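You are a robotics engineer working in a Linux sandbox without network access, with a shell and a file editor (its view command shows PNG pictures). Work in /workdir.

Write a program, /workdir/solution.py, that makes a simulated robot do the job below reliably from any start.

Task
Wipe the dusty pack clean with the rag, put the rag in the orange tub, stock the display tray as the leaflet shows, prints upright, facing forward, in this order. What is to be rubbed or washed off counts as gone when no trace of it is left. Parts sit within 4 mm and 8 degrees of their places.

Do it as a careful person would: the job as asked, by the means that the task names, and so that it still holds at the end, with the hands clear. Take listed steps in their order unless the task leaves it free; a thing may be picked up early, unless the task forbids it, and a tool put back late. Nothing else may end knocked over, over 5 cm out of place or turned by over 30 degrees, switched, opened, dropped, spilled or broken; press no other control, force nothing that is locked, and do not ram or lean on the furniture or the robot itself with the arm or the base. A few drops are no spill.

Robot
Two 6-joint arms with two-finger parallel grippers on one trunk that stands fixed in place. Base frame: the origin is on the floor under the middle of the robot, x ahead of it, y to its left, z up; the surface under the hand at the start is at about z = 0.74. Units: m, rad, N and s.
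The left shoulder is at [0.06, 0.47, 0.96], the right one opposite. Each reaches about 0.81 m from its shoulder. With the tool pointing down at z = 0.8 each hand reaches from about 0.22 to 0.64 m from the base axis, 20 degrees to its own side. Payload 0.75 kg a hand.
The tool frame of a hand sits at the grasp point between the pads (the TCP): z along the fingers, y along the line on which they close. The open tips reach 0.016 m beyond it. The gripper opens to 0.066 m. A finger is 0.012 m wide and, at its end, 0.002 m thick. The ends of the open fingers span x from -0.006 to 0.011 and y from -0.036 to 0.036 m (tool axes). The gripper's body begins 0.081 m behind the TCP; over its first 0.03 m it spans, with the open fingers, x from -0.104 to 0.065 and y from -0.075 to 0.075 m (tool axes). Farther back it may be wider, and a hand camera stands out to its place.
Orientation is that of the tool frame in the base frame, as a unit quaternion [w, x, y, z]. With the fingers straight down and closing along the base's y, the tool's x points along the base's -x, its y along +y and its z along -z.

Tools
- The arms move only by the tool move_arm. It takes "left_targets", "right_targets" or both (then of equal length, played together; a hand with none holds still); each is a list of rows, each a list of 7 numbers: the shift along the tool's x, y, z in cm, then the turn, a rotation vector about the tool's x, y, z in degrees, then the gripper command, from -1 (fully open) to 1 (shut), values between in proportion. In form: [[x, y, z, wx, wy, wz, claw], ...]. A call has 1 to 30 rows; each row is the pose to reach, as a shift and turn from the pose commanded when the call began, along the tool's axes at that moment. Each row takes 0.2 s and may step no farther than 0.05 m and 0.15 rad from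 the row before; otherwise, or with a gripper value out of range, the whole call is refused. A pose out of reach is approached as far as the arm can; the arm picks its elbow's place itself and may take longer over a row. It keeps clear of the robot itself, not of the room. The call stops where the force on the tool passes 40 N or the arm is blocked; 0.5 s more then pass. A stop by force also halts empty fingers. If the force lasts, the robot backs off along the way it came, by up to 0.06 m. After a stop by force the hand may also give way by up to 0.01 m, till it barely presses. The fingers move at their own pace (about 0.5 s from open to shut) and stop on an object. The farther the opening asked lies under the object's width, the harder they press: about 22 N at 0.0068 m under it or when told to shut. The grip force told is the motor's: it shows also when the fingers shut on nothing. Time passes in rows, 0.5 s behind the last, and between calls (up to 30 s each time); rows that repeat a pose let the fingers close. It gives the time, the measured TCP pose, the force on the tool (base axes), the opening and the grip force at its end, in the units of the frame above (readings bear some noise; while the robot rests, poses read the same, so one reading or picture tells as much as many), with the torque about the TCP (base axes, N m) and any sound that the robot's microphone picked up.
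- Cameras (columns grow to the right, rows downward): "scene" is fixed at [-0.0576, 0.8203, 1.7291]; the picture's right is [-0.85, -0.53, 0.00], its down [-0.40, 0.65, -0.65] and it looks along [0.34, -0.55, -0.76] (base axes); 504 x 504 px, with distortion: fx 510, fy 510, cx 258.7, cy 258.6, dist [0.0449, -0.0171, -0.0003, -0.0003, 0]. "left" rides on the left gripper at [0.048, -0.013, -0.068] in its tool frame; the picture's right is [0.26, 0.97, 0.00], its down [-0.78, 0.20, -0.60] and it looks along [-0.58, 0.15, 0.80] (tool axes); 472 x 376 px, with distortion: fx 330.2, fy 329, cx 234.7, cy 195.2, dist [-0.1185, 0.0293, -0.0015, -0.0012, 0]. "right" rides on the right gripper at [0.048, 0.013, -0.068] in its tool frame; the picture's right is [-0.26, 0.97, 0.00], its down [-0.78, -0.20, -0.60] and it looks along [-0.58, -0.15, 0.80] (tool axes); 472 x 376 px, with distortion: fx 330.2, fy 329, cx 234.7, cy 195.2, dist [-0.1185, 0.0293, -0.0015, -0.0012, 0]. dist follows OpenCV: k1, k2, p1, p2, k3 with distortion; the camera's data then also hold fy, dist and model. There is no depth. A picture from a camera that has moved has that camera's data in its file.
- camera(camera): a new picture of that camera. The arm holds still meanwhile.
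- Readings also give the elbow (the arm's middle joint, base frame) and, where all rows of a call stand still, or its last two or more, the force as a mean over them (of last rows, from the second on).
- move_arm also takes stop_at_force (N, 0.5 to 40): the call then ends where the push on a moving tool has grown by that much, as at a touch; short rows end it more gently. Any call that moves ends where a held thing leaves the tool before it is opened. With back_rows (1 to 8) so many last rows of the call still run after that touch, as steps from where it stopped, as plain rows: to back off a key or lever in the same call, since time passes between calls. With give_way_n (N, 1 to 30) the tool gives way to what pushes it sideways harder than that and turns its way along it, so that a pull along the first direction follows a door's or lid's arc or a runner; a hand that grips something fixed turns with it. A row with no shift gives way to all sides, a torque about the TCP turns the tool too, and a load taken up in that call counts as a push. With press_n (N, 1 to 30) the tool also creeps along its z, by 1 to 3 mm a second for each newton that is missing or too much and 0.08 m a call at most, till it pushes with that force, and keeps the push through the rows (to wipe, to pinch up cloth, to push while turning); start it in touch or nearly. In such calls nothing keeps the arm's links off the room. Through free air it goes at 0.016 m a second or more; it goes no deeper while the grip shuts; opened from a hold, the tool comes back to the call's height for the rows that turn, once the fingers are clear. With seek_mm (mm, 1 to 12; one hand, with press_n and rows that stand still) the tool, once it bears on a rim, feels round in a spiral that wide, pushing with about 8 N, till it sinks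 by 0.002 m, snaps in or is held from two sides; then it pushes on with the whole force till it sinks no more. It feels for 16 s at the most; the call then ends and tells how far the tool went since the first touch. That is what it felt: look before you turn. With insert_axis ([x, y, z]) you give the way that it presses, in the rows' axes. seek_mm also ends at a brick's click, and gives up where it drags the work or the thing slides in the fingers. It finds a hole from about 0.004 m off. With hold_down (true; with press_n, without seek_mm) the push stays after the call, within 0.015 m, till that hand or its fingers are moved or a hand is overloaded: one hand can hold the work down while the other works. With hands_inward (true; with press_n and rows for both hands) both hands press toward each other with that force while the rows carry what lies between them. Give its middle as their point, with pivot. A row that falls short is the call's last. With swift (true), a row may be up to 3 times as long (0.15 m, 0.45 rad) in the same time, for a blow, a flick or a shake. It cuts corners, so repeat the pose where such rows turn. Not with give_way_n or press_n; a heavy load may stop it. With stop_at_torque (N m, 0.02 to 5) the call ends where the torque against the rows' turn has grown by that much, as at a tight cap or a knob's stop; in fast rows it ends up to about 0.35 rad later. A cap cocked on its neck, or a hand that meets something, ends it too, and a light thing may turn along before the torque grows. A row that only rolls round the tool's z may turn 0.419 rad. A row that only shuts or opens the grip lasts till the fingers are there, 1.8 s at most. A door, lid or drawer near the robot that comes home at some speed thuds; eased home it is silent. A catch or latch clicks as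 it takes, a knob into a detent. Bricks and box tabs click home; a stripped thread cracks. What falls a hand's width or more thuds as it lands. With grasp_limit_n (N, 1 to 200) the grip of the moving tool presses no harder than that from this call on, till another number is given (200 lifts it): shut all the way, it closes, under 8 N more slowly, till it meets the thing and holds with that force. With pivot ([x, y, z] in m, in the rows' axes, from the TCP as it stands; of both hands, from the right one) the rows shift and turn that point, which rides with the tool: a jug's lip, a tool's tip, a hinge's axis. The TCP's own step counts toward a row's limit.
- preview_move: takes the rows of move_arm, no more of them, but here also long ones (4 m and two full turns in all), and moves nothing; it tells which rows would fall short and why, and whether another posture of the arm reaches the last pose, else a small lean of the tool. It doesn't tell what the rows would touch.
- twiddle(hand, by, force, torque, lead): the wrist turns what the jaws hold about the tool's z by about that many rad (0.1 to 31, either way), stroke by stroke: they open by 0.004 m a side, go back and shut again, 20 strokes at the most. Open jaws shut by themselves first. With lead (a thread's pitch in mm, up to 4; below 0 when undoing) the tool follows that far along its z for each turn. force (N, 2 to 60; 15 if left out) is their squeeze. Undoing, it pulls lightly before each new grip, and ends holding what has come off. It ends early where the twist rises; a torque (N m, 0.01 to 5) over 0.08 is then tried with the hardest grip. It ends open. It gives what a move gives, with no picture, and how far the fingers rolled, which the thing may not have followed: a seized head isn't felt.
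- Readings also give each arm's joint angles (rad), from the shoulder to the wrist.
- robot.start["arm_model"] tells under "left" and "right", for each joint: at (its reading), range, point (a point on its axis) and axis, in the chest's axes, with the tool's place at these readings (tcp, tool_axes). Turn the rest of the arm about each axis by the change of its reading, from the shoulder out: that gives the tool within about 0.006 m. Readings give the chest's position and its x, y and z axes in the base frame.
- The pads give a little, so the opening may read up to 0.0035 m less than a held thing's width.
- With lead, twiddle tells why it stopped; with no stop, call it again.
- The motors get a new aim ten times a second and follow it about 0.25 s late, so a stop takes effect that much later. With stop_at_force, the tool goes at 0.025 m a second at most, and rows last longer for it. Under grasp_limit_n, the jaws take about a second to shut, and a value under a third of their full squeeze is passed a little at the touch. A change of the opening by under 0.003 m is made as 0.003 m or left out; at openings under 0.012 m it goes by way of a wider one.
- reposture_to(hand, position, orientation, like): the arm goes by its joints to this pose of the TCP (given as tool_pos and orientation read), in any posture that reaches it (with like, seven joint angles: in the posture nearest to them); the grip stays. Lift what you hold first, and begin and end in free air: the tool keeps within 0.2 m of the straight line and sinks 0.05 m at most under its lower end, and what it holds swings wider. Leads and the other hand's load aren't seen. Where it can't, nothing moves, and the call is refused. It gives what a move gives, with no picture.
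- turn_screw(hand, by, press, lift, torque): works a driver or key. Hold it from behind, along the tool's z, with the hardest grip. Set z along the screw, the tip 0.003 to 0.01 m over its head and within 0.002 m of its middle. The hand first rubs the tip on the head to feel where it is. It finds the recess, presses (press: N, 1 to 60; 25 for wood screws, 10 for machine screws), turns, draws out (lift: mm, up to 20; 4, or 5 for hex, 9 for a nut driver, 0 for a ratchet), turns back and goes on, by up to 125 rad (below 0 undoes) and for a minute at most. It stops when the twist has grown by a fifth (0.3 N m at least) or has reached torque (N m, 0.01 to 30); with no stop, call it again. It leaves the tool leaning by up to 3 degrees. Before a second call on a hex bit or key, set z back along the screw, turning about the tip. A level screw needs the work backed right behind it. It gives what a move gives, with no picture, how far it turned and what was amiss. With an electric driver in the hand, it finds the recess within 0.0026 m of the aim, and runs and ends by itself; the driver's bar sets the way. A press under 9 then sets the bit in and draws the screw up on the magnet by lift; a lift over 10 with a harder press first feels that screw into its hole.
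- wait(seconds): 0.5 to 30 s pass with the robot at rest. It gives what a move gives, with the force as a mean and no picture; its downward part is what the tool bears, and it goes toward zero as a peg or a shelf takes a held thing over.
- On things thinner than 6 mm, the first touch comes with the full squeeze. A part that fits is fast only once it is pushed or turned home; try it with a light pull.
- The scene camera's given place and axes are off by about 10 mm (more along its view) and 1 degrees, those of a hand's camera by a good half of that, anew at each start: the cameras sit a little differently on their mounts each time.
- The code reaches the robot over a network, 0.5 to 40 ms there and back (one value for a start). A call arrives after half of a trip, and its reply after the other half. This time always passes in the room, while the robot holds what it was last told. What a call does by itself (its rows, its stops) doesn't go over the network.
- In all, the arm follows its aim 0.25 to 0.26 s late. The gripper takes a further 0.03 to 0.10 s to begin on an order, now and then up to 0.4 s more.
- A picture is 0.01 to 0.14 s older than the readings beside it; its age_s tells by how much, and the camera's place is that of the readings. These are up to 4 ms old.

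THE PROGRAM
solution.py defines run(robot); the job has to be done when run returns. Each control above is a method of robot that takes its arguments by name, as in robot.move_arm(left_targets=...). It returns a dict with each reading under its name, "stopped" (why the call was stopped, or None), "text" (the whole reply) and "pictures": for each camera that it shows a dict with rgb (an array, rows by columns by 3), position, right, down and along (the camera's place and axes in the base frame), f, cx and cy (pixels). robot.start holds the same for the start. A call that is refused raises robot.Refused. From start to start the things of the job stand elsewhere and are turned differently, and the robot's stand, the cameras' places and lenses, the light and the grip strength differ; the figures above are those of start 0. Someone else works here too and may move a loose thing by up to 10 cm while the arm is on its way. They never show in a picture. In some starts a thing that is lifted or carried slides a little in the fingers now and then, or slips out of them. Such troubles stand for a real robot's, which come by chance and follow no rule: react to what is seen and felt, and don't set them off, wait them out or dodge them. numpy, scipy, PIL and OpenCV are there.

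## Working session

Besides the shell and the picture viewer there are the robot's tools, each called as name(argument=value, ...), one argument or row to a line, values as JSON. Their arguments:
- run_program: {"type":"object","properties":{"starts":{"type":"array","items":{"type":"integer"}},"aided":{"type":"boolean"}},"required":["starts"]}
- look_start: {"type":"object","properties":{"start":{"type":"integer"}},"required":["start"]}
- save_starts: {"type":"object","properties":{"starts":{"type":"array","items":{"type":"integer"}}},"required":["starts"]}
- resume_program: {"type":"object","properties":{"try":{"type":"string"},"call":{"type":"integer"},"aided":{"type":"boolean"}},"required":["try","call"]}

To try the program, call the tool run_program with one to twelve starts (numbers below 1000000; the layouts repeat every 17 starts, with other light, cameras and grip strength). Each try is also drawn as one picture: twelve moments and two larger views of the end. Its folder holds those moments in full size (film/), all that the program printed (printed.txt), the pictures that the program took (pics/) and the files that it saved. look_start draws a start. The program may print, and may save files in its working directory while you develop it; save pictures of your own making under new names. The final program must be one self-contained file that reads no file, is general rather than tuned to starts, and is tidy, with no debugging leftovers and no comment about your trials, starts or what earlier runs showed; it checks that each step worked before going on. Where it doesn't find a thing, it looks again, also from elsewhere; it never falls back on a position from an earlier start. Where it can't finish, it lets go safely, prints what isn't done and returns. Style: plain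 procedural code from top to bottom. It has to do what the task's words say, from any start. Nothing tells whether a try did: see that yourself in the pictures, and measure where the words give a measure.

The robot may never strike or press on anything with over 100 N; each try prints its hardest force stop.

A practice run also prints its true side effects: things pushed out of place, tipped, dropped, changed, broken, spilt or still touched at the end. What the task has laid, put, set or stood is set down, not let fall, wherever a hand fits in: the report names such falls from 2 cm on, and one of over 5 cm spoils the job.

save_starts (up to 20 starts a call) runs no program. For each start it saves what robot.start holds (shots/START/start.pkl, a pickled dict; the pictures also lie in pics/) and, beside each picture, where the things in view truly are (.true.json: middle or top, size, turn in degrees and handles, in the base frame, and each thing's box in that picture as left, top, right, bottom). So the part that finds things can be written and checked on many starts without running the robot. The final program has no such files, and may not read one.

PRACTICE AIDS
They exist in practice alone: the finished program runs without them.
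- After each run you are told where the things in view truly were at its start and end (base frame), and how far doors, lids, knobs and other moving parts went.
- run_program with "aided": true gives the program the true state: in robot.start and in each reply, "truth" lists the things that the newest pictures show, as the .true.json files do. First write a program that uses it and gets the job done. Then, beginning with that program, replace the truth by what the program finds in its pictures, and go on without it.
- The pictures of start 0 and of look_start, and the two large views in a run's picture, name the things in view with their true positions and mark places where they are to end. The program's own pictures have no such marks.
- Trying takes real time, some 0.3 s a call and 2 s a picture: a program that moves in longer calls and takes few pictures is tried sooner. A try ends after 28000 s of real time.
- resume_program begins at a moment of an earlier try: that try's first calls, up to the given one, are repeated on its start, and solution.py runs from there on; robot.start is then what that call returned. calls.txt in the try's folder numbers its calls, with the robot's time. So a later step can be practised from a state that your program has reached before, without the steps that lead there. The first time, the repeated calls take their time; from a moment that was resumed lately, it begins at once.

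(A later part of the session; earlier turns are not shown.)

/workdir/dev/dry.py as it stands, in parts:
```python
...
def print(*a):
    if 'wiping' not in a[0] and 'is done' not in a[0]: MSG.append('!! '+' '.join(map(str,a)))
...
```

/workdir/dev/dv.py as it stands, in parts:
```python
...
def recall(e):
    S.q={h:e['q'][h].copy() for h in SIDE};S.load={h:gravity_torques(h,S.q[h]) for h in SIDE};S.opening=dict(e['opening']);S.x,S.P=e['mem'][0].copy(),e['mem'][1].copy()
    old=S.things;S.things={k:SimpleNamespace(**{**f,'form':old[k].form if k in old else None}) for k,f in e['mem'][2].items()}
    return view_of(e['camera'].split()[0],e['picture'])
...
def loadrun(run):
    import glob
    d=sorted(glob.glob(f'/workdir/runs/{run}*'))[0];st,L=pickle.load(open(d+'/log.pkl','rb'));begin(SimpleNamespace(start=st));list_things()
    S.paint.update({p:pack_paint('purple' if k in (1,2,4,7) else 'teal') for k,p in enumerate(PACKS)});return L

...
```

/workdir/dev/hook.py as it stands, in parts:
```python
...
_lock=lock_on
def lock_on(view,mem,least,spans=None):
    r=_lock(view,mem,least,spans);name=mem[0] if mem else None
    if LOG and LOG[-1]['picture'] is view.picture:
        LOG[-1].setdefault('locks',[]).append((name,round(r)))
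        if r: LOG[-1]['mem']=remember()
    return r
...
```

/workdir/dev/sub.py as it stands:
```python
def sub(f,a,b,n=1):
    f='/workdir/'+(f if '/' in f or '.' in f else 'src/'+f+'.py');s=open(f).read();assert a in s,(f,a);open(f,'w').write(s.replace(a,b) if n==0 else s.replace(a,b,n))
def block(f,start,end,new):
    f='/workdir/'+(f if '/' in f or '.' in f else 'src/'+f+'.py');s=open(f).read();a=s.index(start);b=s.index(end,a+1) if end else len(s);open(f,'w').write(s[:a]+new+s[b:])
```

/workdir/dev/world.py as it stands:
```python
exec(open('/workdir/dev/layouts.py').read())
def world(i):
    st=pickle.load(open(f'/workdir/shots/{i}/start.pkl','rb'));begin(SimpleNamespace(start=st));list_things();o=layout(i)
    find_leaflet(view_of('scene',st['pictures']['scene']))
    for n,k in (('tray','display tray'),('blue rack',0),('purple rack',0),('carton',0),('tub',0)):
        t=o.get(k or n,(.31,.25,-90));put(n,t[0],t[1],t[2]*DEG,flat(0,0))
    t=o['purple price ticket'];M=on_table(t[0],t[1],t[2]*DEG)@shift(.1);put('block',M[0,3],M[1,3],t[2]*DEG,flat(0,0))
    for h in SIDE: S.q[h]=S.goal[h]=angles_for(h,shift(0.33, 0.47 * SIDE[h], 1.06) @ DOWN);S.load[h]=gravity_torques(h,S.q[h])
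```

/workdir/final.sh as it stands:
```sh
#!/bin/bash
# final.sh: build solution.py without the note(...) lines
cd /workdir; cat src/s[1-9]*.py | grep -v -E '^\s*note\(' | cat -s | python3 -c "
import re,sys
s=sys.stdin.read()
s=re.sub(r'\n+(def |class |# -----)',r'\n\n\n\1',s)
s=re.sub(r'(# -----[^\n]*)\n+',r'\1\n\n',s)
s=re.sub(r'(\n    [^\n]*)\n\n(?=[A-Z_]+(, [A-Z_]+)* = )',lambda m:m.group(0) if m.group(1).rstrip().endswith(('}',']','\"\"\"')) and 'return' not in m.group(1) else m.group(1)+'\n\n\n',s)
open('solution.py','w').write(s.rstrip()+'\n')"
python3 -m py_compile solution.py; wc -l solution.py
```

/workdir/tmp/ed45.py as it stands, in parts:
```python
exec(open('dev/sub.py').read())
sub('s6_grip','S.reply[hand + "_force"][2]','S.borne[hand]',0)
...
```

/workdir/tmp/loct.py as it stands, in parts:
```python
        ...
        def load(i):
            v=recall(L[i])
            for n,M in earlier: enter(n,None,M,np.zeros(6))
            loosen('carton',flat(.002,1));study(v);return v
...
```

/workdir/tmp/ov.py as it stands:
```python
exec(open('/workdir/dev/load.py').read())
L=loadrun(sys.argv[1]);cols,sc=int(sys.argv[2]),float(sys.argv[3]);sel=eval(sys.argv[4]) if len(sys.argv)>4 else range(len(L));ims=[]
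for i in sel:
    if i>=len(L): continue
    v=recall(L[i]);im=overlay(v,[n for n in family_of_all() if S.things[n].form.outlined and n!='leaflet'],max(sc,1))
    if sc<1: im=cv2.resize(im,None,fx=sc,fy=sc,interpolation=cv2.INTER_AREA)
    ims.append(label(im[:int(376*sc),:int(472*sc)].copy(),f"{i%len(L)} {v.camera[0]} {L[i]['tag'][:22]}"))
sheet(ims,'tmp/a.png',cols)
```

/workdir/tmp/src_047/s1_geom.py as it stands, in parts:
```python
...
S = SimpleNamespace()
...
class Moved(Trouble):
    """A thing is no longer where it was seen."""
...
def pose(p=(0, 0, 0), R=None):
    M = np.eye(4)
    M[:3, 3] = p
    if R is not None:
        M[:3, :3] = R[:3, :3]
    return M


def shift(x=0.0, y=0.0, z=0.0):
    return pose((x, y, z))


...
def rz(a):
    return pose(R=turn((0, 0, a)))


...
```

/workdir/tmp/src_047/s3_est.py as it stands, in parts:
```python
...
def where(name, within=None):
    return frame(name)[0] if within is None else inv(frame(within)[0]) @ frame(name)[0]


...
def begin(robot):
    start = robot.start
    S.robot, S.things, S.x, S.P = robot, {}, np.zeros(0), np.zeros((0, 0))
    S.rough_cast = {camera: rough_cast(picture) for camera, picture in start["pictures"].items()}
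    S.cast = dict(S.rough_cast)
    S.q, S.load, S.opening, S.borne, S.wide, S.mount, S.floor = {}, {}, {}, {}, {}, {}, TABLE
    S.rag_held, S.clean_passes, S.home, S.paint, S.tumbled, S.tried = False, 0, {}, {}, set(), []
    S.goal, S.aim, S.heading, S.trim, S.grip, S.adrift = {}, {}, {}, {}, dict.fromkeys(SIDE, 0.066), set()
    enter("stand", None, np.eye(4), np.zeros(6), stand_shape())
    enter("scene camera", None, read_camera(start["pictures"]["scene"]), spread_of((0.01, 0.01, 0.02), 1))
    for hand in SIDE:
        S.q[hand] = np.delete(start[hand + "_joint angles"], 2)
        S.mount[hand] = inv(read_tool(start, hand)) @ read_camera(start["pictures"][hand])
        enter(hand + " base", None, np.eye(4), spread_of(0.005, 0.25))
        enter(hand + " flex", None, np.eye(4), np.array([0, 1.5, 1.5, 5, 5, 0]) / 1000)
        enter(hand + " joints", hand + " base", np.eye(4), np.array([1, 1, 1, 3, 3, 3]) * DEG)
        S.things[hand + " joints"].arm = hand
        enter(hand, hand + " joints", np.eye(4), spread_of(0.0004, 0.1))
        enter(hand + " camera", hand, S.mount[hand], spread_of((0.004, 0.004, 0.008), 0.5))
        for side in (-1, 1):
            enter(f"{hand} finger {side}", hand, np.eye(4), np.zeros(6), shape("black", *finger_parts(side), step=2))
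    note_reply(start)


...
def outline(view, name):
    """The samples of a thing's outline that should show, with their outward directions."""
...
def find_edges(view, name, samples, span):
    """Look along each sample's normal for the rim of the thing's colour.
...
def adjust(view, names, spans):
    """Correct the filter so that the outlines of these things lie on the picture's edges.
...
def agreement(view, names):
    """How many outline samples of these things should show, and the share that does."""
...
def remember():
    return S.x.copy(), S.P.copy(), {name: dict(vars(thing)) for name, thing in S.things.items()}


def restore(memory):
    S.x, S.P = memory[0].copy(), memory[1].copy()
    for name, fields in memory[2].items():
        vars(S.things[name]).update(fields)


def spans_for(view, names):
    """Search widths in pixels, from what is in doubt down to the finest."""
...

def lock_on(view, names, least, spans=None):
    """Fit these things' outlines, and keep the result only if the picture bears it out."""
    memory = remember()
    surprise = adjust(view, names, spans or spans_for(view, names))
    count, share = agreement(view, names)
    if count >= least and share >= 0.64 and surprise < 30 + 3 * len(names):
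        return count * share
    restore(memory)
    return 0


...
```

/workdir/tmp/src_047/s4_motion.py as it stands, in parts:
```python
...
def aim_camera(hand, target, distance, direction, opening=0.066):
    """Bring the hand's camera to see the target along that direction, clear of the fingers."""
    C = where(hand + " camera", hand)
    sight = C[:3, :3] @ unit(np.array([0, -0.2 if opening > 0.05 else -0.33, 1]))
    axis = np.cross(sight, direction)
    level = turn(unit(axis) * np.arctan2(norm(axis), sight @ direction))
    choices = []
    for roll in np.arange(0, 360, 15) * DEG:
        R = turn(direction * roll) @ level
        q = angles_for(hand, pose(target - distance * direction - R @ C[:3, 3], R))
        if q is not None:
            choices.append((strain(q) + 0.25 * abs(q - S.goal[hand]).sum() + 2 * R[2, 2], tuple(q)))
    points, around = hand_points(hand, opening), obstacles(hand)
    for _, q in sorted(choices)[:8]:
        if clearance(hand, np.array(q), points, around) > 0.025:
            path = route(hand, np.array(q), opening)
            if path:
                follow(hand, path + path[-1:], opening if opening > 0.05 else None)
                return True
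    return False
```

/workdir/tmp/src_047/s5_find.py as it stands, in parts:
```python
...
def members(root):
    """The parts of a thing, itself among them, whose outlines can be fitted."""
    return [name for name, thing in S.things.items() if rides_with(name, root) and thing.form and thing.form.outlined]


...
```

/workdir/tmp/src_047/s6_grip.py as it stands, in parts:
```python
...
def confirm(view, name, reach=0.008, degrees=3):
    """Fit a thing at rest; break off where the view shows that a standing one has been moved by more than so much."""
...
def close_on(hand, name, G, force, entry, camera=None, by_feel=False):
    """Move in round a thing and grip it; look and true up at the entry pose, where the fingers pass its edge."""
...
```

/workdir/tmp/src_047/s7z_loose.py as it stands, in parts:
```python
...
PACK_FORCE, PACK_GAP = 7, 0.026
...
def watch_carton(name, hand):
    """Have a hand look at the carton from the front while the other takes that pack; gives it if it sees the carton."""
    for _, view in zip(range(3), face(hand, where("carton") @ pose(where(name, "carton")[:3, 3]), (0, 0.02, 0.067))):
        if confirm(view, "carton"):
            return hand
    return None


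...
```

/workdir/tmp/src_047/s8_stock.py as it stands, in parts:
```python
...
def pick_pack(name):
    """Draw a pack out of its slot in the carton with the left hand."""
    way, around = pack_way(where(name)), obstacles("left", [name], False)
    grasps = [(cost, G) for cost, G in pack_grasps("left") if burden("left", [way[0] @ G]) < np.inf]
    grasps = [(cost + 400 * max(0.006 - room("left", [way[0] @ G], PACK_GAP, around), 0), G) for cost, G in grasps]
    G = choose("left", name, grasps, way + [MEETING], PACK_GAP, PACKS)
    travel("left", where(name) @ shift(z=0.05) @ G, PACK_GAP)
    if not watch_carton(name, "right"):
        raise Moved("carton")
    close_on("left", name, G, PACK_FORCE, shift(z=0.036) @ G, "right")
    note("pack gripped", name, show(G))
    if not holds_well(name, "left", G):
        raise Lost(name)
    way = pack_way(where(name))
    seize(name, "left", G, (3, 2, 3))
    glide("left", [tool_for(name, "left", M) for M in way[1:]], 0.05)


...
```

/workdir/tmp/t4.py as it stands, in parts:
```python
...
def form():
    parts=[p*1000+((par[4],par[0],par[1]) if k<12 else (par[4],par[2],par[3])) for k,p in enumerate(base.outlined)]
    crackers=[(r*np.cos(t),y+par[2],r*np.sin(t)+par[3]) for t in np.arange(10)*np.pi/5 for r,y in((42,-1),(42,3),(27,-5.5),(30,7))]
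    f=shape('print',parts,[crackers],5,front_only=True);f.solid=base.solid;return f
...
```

```bash
cd /workdir && grep -n "n11[0-9] \|n12[0-9] " runs/048_start8012/notes.txt; cat dev/load.py; python3 - <<'E'
exec(open('/workdir/dev/load.py').read())
for r in ('048_start8012','048_start8023'):
    L=loadrun(r)
    for i,e in enumerate(L):
        if 'face<watch_carton' in e['tag'] or 'close_on<pick_pack' in e['tag'] or (115<i<128 and '8012' in r):
            v=recall(e);print(r[-4:],i,v.camera,e['tag'],e.get('locks'),np.round(agreement(v,members('carton')),2))
E
python3 tmp/ov.py 048_start8012 3 1.1 "range(116,125)"
```

```text
40:[771s r1235 n110 c408] pack down [ 0.7 -0.3 -0.3 -0.1 -0.   0.3] | op 65.8 17.8
41:[774s r1239 n111 c411] rests pack 5 [(79, np.float64(0.9367088607594937))] [ 0.6 -0.8 -0.7  0.6 -0.3  0. ] | op 65.8 25.7
42:[806s r1265 n114 c425] pack gripped pack 6 [ -28.    -2.9   42.7 -157.9    6.6  -49.8] | op 19.2 65.8
43:[825s r1285 n115 c430] shown pack 6 [-0.5 -1.4 -2.1  6.3  2.2 -3.1] | op 18.2 65.8
44:[839s r1298 n115 c436] taken over [ 22.3  -0.   47.1 171.7   0.  -54.1] | op 18.0 17.5
45:[862s r1324 n119 c451] pack down [ 0.1 -0.6  0.7 -0.8 -0.1  0.8] | op 66.0 17.8
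46:[865s r1328 n120 c454] rests pack 6 [(80, np.float64(0.9375))] [-0.2 -0.8 -0.6  0.5 -0.3 -0.1] | op 66.0 25.7
47:[884s r1339 n121 c459] !! stock_pack: Moved: carton | op 26.9 65.8
48:[884s r1339 n121 c459] forget carton [598.  270.4 740.    0.    0.  -68.5] | op 26.9 65.8
49:[920s r1363 n125 c474] pack gripped pack 3 [ -29.8   -1.2   40.8 -159.4    4.6  -66. ] | op 18.5 65.8
50:[938s r1381 n126 c479] shown pack 3 [-1.8 -0.2 -0.6  6.1  0.9 -0.1] | op 18.0 65.8
51:[951s r1393 n126 c484] taken over [ 22.3  -0.   47.1 171.7   0.  -54.1] | op 17.5 17.5
import glob
for _f in sorted(glob.glob('/workdir/src/s[1-9]*.py'))+['/workdir/dev/dv.py']: exec(compile(open(_f).read(),_f,'exec'))
if os.path.exists('/workdir/tmp/a.png'): os.remove('/workdir/tmp/a.png')
8012 65 right camera face<watch_carton [('pack 0', 321)] [395.     0.81]
8012 66 right camera close_on<pick_pack [('pack 0', 288)] [357.     0.81]
8012 73 right camera face<watch_carton [('pack 0', 333)] [447.     0.74]
8012 74 right camera close_on<pick_pack [('pack 0', 336)] [432.     0.78]
8012 85 right camera face<watch_carton [('pack 0', 316)] [414.     0.76]
8012 86 right camera close_on<pick_pack [('pack 0', 309)] [402.     0.77]
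8012 93 right camera face<watch_carton [('pack 0', 0), ('pack 0', 0), ('pack 0', 0)] [363.     0.59]
8012 94 right camera face<watch_carton [('pack 0', 263)] [364.     0.72]
8012 95 right camera close_on<pick_pack [('pack 0', 246)] [340.     0.72]
8012 103 right camera face<watch_carton [('pack 0', 191)] [252.     0.76]
8012 104 right camera close_on<pick_pack [('pack 0', 181)] [233.     0.78]
8012 111 right camera face<watch_carton [('pack 0', 0), ('pack 0', 0), ('pack 0', 0)] [204.     0.38]
8012 112 right camera face<watch_carton [('pack 0', 151)] [226.     0.67]
8012 113 right camera close_on<pick_pack [('pack 0', 134)] [187.     0.72]
8012 116 right camera insert_pack<stock_pack [('tray', 82)] [37.    0.08]
8012 117 left camera watch_tray<insert_pack [('tray', 221), ('pack 6', 111)] [0. 0.]
8012 118 left camera watch_tray<insert_pack [('tray', 233), ('pack 6', 69)] [0. 0.]
8012 119 left camera rests<insert_pack [('tray', 326)] [0. 0.]
8012 120 right camera face<watch_carton [('pack 0', 0), ('pack 0', 0), ('pack 0', 0)] [136.     0.22]
8012 121 left camera look<find [('pack 0', 151), ('tray', 0), ('sign', 0), ('tub', 44)] [172.     0.88]
8012 122 right camera face<watch_carton [('pack 0', 0), ('pack 0', 0), ('pack 0', 0)] [146.    0.6]
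8012 123 right camera face<watch_carton [('pack 0', 0), ('pack 0', 95)] [147.     0.65]
8012 124 right camera close_on<pick_pack [('pack 0', 0), ('pack 0', 0), ('pack 0', 0)] [141.     0.62]
8012 125 right camera face<inspect [('pack 3', 111)] [68.    0.38]
8012 126 left camera face<inspect [('pack 3', 121), ('tray', 367)] [0. 0.]
8012 127 right camera insert_pack<stock_pack [('tray', 151)] [29.    0.48]
8012 134 right camera face<watch_carton [('pack 0', 54)] [84.    0.64]
8012 135 right camera close_on<pick_pack [('pack 0', 55)] [81.    0.68]
8023 66 right camera face<watch_carton [('pack 0', 344)] [397.     0.87]
8023 67 right camera close_on<pick_pack [('pack 0', 303)] [349.     0.87]
8023 75 right camera face<watch_carton [('pack 0', 310)] [375.     0.83]
8023 76 right camera close_on<pick_pack [('pack 0', 304)] [364.     0.84]
8023 85 right camera face<watch_carton [('pack 0', 358)] [433.     0.83]
8023 86 right camera close_on<pick_pack [('pack 0', 347)] [421.     0.82]
8023 97 right camera face<watch_carton [('pack 0', 249)] [368.     0.68]
8023 98 right camera close_on<pick_pack [('pack 0', 226)] [337.     0.67]
8023 105 right camera face<watch_carton [('pack 0', 215)] [252.     0.85]
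8023 106 right camera close_on<pick_pack [('pack 0', 204)] [237.     0.86]
8023 113 right camera face<watch_carton [('pack 0', 170)] [217.     0.78]
8023 114 right camera close_on<pick_pack [('pack 0', 164)] [203.     0.81]
8023 121 right camera face<watch_carton [('pack 0', 128)] [174.     0.74]
8023 122 right camera close_on<pick_pack [('pack 0', 124)] [172.     0.72]
8023 132 right camera face<watch_carton [('pack 0', 78)] [86.    0.91]
8023 133 right camera close_on<pick_pack [('pack 0', 74)] [81.    0.91]
```

View /workdir/tmp/a.png

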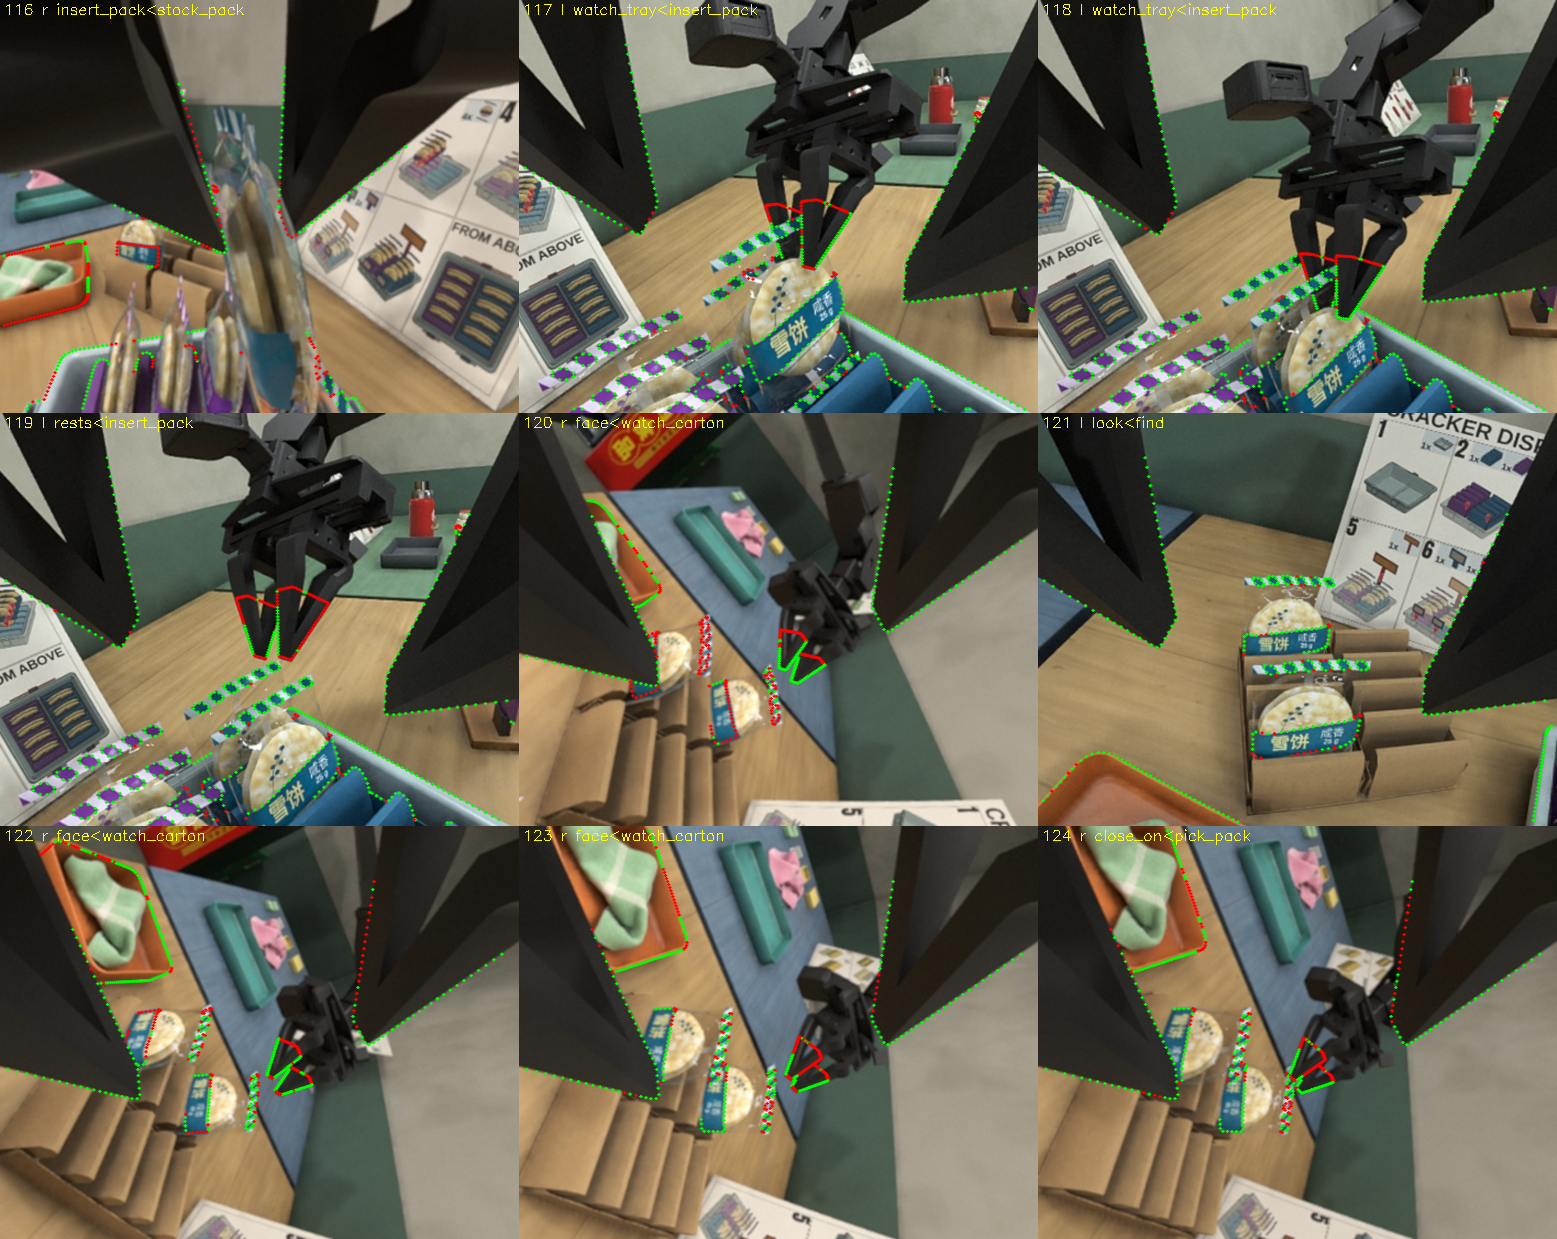

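```bash
cd /workdir && grep -n "def pack_shape" -A22 src/s2_shapes.py; grep -n "def recall" -A12 dev/dv.py; grep -n "def loadrun" -A8 dev/dv.py; ls runs | grep -E "^0(38|4[1-8])" | wc -l; cat > tmp/wc1.py <<'E'
exec(open('/workdir/dev/load.py').read())
import glob
rows=[]
for r in sorted(glob.glob('/workdir/runs/038_*'))+sorted(glob.glob('/workdir/runs/048_*')):
    L=loadrun(os.path.basename(r));out=[]
    for i,e in enumerate(L):
        if 'face<watch_carton' in e['tag'] or 'close_on<pick_pack' in e['tag']:
            v=recall(e);m=members('carton');mem=remember()
            adjust(v,m,spans_for(v,m));c,s=agreement(v,m)
            st=[];bd=[]
            for n in m:
                sm=outline(v,n)
                if len(sm[0]):
                    _,off,cl=find_edges(v,n,sm,3);sl=S.things[n].form.slack*v.picture['f']/norm(where(n,v.camera)[:3,3]);ok=(cl>0)&(abs(off)<1.2+sl)
                    top=sm[0][:,2]>0.04;st+=list(ok[top]);bd+=list(ok[~top])
            d=np.mean([norm(where(n,v.camera)[:3,3]) for n in m]);rows.append((d,c,s,np.mean(st or [0]),np.mean(bd or [0]),len(bd),len(m)))
            if s<0.68: out.append(f"{i}:n{len(m)} d{d:.2f} c{c} s{s:.2f} st{np.mean(st or [0]):.2f} bd{np.mean(bd or [0]):.2f}/{len(bd)}")
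            restore(mem)
    print(r[-9:],out)
R=np.array(rows)
for a,b in ((0,.26),(.26,.32),(.32,.38),(.38,.6)):
    k=(R[:,0]>a)&(R[:,0]<=b);print(a,b,k.sum(),np.percentile(R[k,2],[0,10,50]).round(2),np.percentile(R[k,3],[0,10,50]).round(2),np.percentile(R[k,4],[0,10,50]).round(2))
E
python3 tmp/wc1.py
```

```text
92:def pack_shape():
93-    """A pillow pack, known by the stripes on its two crinkled seals and the band across its front."""
94-    stripes = (  # y and z of each stripe's middle, and the slopes of its y along x and z
95-        (-0.8, 58.3, -0.22, -0.17), (-0.7, 59.8, 0.14, -0.05), (0.3, 60.0, 0.06, 0.14),
96-        (2.0, 58.7, 0.01, 0.11), (1.1, 58.9, -0.1, 0.06), (-0.3, 58.6, -0.05, -0.13),
97-        (-1.3, -58.1, -0.03, 0.18), (-0.9, -58.7, -0.06, 0.02), (-0.5, -58.4, 0.09, -0.02),
98-        (-0.7, -58.7, -0.07, 0.01), (0.3, -59.2, -0.01, 0.05), (-0.6, -59.2, -0.1, -0.06))
99-    corners = [(dx - 0.564 * dz, dy, dz) for dx in (-3.9, 3.9) for dy in (-0.3, 0.3) for dz in (-3.9, 3.9)]
100-    prints = [[(13.78 * (k % 6) - 31.9 + dx, y + dy + along * dx + up * dz, z + dz) for dx, dy, dz in corners]
101-              for k, (y, z, along, up) in enumerate(stripes)]
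102-    band = ((-43.2, -1.6), (-30, -7.7), (-15, -7.3), (15, -7.1), (30, -7.8), (43.2, -1.1))
103-    for ends in zip(band, band[1:]):
104-        prints.append([(x, y + dy, z + 0.121 * x) for x, y in ends for dy in (-0.8, -0.3) for z in (-17.0, 8.9)])
105-    crackers = [(r * np.cos(t), y, r * np.sin(t)) for t in np.arange(10) * np.pi / 5
106-                for r, y in ((42, -1), (42, 3), (27, -5.5), (30, 7))]
107-    pillow = box(-43, 43, -1, 1, -62, 62) + box(-28, 28, -9, 9, -38, 38)
108-    return shape("print", prints, [crackers], 5, sought=prints[:6], strict=0.3,
109-                 printed=True, slack=0.0006, solid=[pillow],
110-                 hiding=[*prints[12:], crackers, box(-43, 43, -1, 1, 54.5, 63)])
111-
112-
113-def card_shape(colour, half_width, bottom, top):
114-    """A sign or a ticket: a plate on a flat stem."""
26:def recall(e):
27-    S.q={h:e['q'][h].copy() for h in SIDE};S.load={h:gravity_torques(h,S.q[h]) for h in SIDE};S.opening=dict(e['opening']);S.x,S.P=e['mem'][0].copy(),e['mem'][1].copy()
28-    old=S.things;S.things={k:SimpleNamespace(**{**f,'form':old[k].form if k in old else None}) for k,f in e['mem'][2].items()}
29-    return view_of(e['camera'].split()[0],e['picture'])
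30-TRUE={}
31-def truths(r):
32-    for t in r.get('truth',[]): TRUE[t['name']]=t
33-    return r.get('truth',[])
34-def tpose(name): t=TRUE[name];return on_table(*t.get('centre',t.get('top'))[:2],t['yaw']*DEG)
35-def state(h): return f"t={S.reply['t']:.0f} op={S.opening[h]*1000:.1f} g={S.reply[h+'_grip_force']} F={S.reply[h+'_force']}"
36-def fitshape(obs,build,par,free,spans,prior=2.0,loose=(.003,1.5)):
37-    """obs: list of (entry-like recall function giving view, name). per-observation pose is free."""
38-    from scipy.spatial import cKDTree
73:def loadrun(run):
74-    import glob
75-    d=sorted(glob.glob(f'/workdir/runs/{run}*'))[0];st,L=pickle.load(open(d+'/log.pkl','rb'));begin(SimpleNamespace(start=st));list_things()
76-    S.paint.update({p:pack_paint('purple' if k in (1,2,4,7) else 'teal') for k,p in enumerate(PACKS)});return L
77-
78-_note_reply=note_reply
79-def note_reply(reply): S.reply=reply;_note_reply(reply)
57
start7015 ['124:n3 d0.39 c213 s0.59 st0.52 bd0.65/113']
start7022 []
start7023 []
start7026 ['125:n2 d0.42 c151 s0.66 st0.59 bd0.75/65']
start7027 []
start7028 []
start7031 []
start7032 ['119:n3 d0.40 c201 s0.55 st0.44 bd0.64/113', '128:n2 d0.41 c155 s0.68 st0.60 bd0.77/69', '129:n2 d0.41 c152 s0.66 st0.58 bd0.75/69']
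start7033 []
start7035 []
start7036 []
start7037 []
start8012 ['93:n5 d0.36 c362 s0.59 st0.57 bd0.61/147', '111:n3 d0.39 c204 s0.54 st0.46 bd0.61/114', '112:n3 d0.38 c226 s0.67 st0.55 bd0.82/100', '120:n2 d0.41 c138 s0.61 st0.57 bd0.67/54', '122:n2 d0.41 c144 s0.62 st0.56 bd0.70/60', '123:n2 d0.40 c147 s0.65 st0.56 bd0.80/51', '124:n2 d0.40 c141 s0.62 st0.52 bd0.80/51', '134:n1 d0.36 c84 s0.64 st0.58 bd0.72/36']
start8023 ['98:n5 d0.36 c339 s0.67 st0.65 bd0.71/150']
0 0.26 13 [0.81 0.84 0.87] [0.84 0.85 0.88] [0.76 0.77 0.87]
0.26 0.32 116 [0.71 0.81 0.89] [0.73 0.79 0.89] [0.67 0.78 0.87]
0.32 0.38 86 [0.59 0.72 0.81] [0.55 0.65 0.8 ] [0.61 0.76 0.82]
0.38 0.6 16 [0.54 0.57 0.66] [0.44 0.49 0.59] [0.61 0.65 0.75]
```

```bash
cd /workdir && python3 - <<'E'
exec(open('dev/sub.py').read())
sub('s3_est','def lock_on(view, names, least, spans=None):','def lock_on(view, names, least, spans=None, needed=0.64):')
sub('s3_est','if count >= least and share >= 0.64 and','if count >= least and share >= needed and')
sub('s6_grip','''        return True
    if count >= least and share < 0.3:
        raise Moved(name)''','''        return True
    if name == "carton":  # the packs' fine stripes blur from afar
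        needed = np.interp(norm(where(name, view.camera)[:3, 3]), (0.3, 0.39), (0.64, 0.48))
        if lock_on(view, members(name), least, None, needed):
            return True
    if count >= least and share < 0.3:
        raise Moved(name)''')
E
sed -i 's/^def lock_on(view,mem,least,spans=None):/def lock_on(view,mem,least,spans=None,needed=0.64):/; s/r=_lock(view,mem,least,spans);/r=_lock(view,mem,least,spans,needed);/' dev/hook.py; grep -n "lock_on" dev/*.py | grep def
cat > tmp/wc2.py <<'E'
exec(open('/workdir/dev/load.py').read())
import glob,collections
rng=np.random.default_rng(0);T=collections.Counter();bad=[]
for r in sorted(glob.glob('/workdir/runs/038_*'))+sorted(glob.glob('/workdir/runs/048_*')):
    L=loadrun(os.path.basename(r))
    for i,e in enumerate(L):
        if 'face<watch_carton' in e['tag']:
            v=recall(e);m=members('carton');d=norm(where('carton',v.camera)[:3,3])
            if d<0.35: continue
            mem=remember()
            try: ok=confirm(v,'carton')
            except Moved: ok='moved'
            T['still',ok]+=1
            if ok is not True: print(r[-4:],i,ok,round(d,2));restore(mem);continue
            true=[where(n,v.camera) for n in m];good=remember()
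            for size in (.004,.007,.011,.016,.025,.036,.06):
                a=rng.uniform(0,6.28);restore(good);th=S.things['carton'];th.pose=shift(size*np.cos(a),size*np.sin(a))@th.pose@rz(rng.normal()*size*1.5)
                try: ok=confirm(v,'carton')
                except Moved: ok='moved'
                if ok is True:
                    err=max(norm((where(n,v.camera)-t)[:3,3]) for n,t in zip(m,true));s=agreement(v,m)[1]
                    ok='true' if err<.003 else ('FALSE-lenient' if s<.64 else 'FALSE-strict')
                    if err>=.003: bad.append((r[-4:],i,len(m),size,round(err*1000,1),round(s,2),round(d,2)))
                T[size,ok]+=1
print(sorted(T.items(),key=str));print(bad)
E
timeout 560 python3 tmp/wc2.py
```

```text
dev/dry.py:34:def lock_on(view,mem,least,spans=None):
dev/dry.py:37:def refit(view,name,pivot,least=30): return lock_on(view,[name],least)
dev/hook.py:9:def lock_on(view,mem,least,spans=None,needed=0.64):
[(('still', True), 61), ((0.004, 'moved'), 1), ((0.004, 'true'), 60), ((0.007, 'moved'), 5), ((0.007, 'true'), 55), ((0.007, False), 1), ((0.011, 'moved'), 6), ((0.011, 'true'), 55), ((0.016, 'FALSE-lenient'), 2), ((0.016, 'FALSE-strict'), 7), ((0.016, 'moved'), 30), ((0.016, 'true'), 21), ((0.016, False), 1), ((0.025, 'FALSE-strict'), 3), ((0.025, 'moved'), 56), ((0.025, 'true'), 1), ((0.025, False), 1), ((0.036, 'FALSE-lenient'), 1), ((0.036, 'FALSE-strict'), 1), ((0.036, 'moved'), 59), ((0.06, 'moved'), 61)]
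[('7022', 71, 8, 0.016, np.float64(13.9), np.float64(0.59), np.float64(0.37)), ('7023', 60, 8, 0.016, np.float64(12.6), np.float64(0.66), np.float64(0.37)), ('7023', 60, 8, 0.025, np.float64(36.6), np.float64(0.66), np.float64(0.37)), ('7026', 65, 8, 0.025, np.float64(13.2), np.float64(0.67), np.float64(0.37)), ('7026', 65, 8, 0.036, np.float64(36.7), np.float64(0.65), np.float64(0.37)), ('7026', 73, 7, 0.016, np.float64(12.7), np.float64(0.65), np.float64(0.38)), ('7026', 85, 6, 0.016, np.float64(12.6), np.float64(0.66), np.float64(0.36)), ('7026', 85, 6, 0.025, np.float64(12.5), np.float64(0.64), np.float64(0.36)), ('7028', 62, 8, 0.036, np.float64(36.4), np.float64(0.58), np.float64(0.37)), ('7031', 61, 8, 0.016, np.float64(12.6), np.float64(0.65), np.float64(0.37)), ('7033', 65, 8, 0.016, np.float64(12.9), np.float64(0.64), np.float64(0.37)), ('7037', 83, 6, 0.016, np.float64(12.5), np.float64(0.66), np.float64(0.36)), ('8012', 65, 8, 0.016, np.float64(14.7), np.float64(0.51), np.float64(0.37)), ('8023', 66, 8, 0.016, np.float64(12.8), np.float64(0.64), np.float64(0.37))]
```

```bash
cd /workdir && python3 - <<'E'
exec(open('dev/sub.py').read())
sub('s8_stock','''    """Draw a pack out of its slot in the carton with the left hand."""
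''','''    """Draw a pack out of its slot in the carton with the left hand.

    Where the right camera cannot make the carton out, it is found afresh, and then that has to do."""
''')
sub('s8_stock','''    if not watch_carton(name, "right"):
        raise Moved("carton")
    close_on("left", name, G, PACK_FORCE, shift(z=0.036) @ G, "right")
''','''    camera = watch_carton(name, "right")
    if not camera and name not in S.unwatched:
        S.unwatched.add(name)
        raise Moved("carton")
    close_on("left", name, G, PACK_FORCE, shift(z=0.036) @ G, camera)
''')
sub('s3_est','''    S.rag_held, S.clean_passes, S.home, S.paint, S.tumbled, S.tried = False, 0, {}, {}, set(), []
''','''    S.rag_held, S.clean_passes, S.home, S.paint = False, 0, {}, {}
    S.tumbled, S.unwatched, S.tried = set(), set(), []
''')
E
sed -i 's/^def lock_on(view,mem,least,spans=None):/def lock_on(view,mem,least,spans=None,needed=0.64):/' dev/dry.py
ls runs/047_start8007/pics | head -4; cat runs/047_start8007/pics/$(ls runs/047_start8007/pics | grep json | sed -n 20p)
cat > tmp/dustf.py <<'E'
import cv2,numpy as np,glob,sys,json,os
ims=[]
for r in sorted(glob.glob(f'/workdir/runs/{sys.argv[1]}_*')):
    got=None
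    for f in sorted(glob.glob(r+'/pics/*_right.png'),key=lambda f:int(os.path.basename(f).split('_')[0])):
        j=f[:-4]+'.json'
        if not os.path.exists(j): continue
        c=json.load(open(j));X=np.array([c['right'],c['down'],c['along']])@(np.array([.36,0,.975])-c['position'])
        if not .2<X[2]<.36: continue
        u,v=(c['f']*X[:2]/X[2]+(c['cx'],c['cy'])).astype(int)
        if not(40<u<430 and 40<v<340): continue
        im=cv2.copyMakeBorder(cv2.imread(f),110,110,110,110,0)[v+20:v+200,u+20:u+200];l=np.log(im.astype(float)+6)
        if ((l[...,1]-(l[...,0]+l[...,2])/2<-.25)&(im.max(2)>60)&(l[...,0]-l[...,2]>-.3)).sum()>900:
            got=cv2.resize(im[::-1,::-1],(320,320),interpolation=cv2.INTER_CUBIC);cv2.putText(got,r[-4:]+' '+os.path.basename(f)[:3],(3,14),0,.5,(0,255,255),1);break
    ims.append(got if got is not None else np.zeros((320,320,3),np.uint8))
while len(ims)%4: ims.append(ims[0]*0)
cv2.imwrite('/workdir/tmp/b.png',np.vstack([np.hstack(ims[i:i+4]) for i in range(0,len(ims),4)]))
E
python3 tmp/dustf.py 047
```

```text
000_left.json
000_left.png
000_right.json
000_right.png
{"position": [0.1665, -0.4235, 1.0793], "right": [-0.0026, 0.9744, 0.2249], "down": [0.8146, -0.1284, 0.5657], "along": [0.5801, 0.1847, -0.7933], "f": 330.2, "cx": 234.7, "cy": 195.2, "fy": 329.0, "dist": [-0.1185, 0.0293, -0.0015, -0.0012, 0], "model": "radial", "age_s": 0.039}
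```

View /workdir/tmp/b.png

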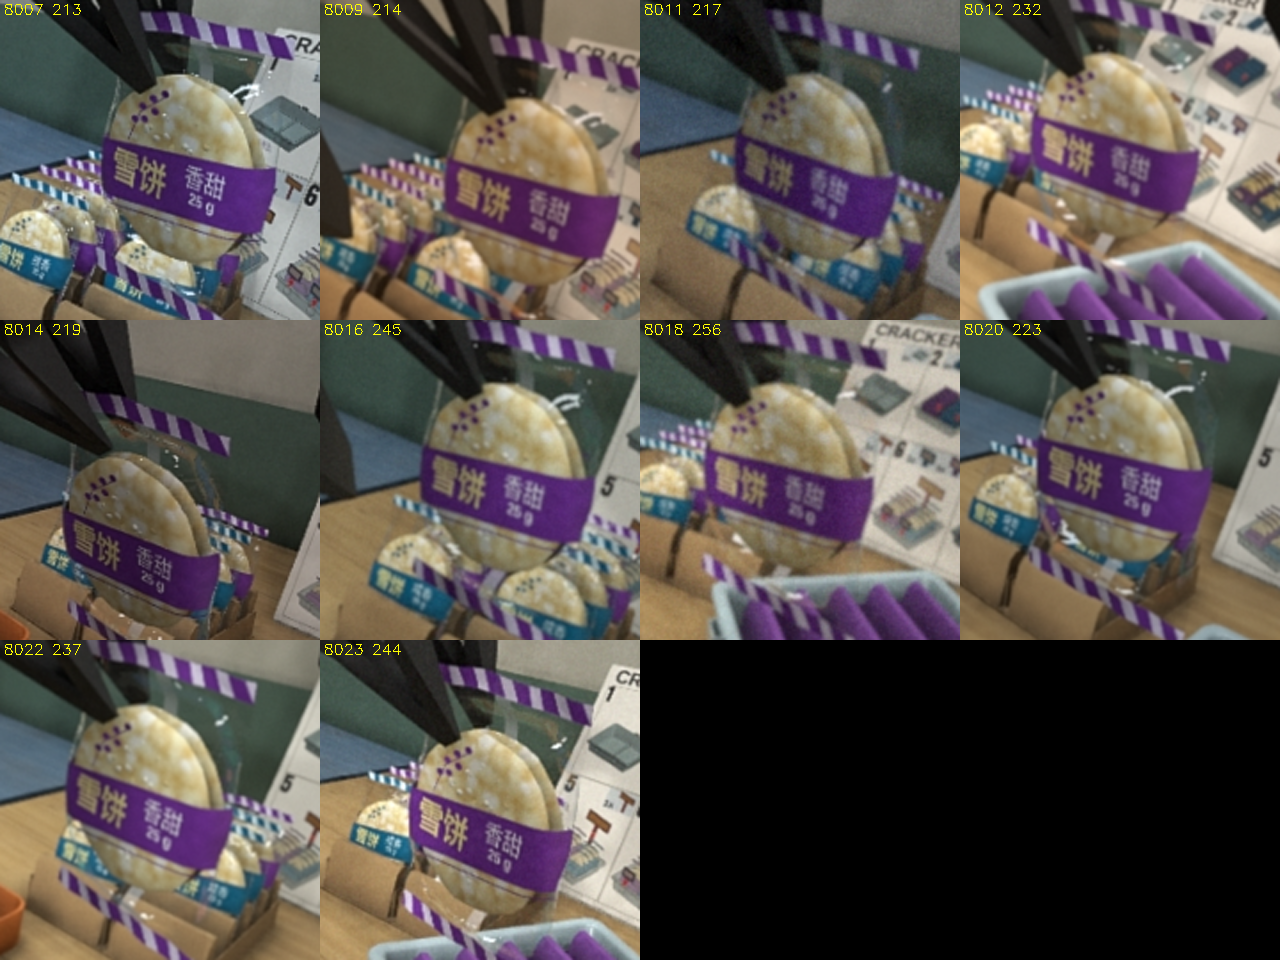

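```bash
cd /workdir && ./final.sh && cp solution.py tmp/final4.py && diff tmp/final3.py solution.py; rm -rf tmp/src_049; cp -r src tmp/src_049
```

```text
2674 solution.py
466c466,467
<     S.rag_held, S.clean_passes, S.home, S.paint, S.tumbled, S.tried = False, 0, {}, {}, set(), []
---
>     S.rag_held, S.clean_passes, S.home, S.paint = False, 0, {}, {}
>     S.tumbled, S.unwatched, S.tried = set(), set(), []
714c715
< def lock_on(view, names, least, spans=None):
---
> def lock_on(view, names, least, spans=None, needed=0.64):
719c720
<     if count >= least and share >= 0.64 and surprise < 30 + 3 * len(names):
---
>     if count >= least and share >= needed and surprise < 30 + 3 * len(names):
1552a1554,1557
>     if name == "carton":  # the packs' fine stripes blur from afar
>         needed = np.interp(norm(where(name, view.camera)[:3, 3]), (0.3, 0.39), (0.64, 0.48))
>         if lock_on(view, members(name), least, None, needed):
>             return True
2416c2421,2423
<     """Draw a pack out of its slot in the carton with the left hand."""
---
>     """Draw a pack out of its slot in the carton with the left hand.
> 
>     Where the right camera cannot make the carton out, it is found afresh, and then that has to do."""
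2422c2429,2431
<     if not watch_carton(name, "right"):
---
>     camera = watch_carton(name, "right")
>     if not camera and name not in S.unwatched:
>         S.unwatched.add(name)
2424c2433
<     close_on("left", name, G, PACK_FORCE, shift(z=0.036) @ G, "right")
---
>     close_on("left", name, G, PACK_FORCE, shift(z=0.036) @ G, camera)
```

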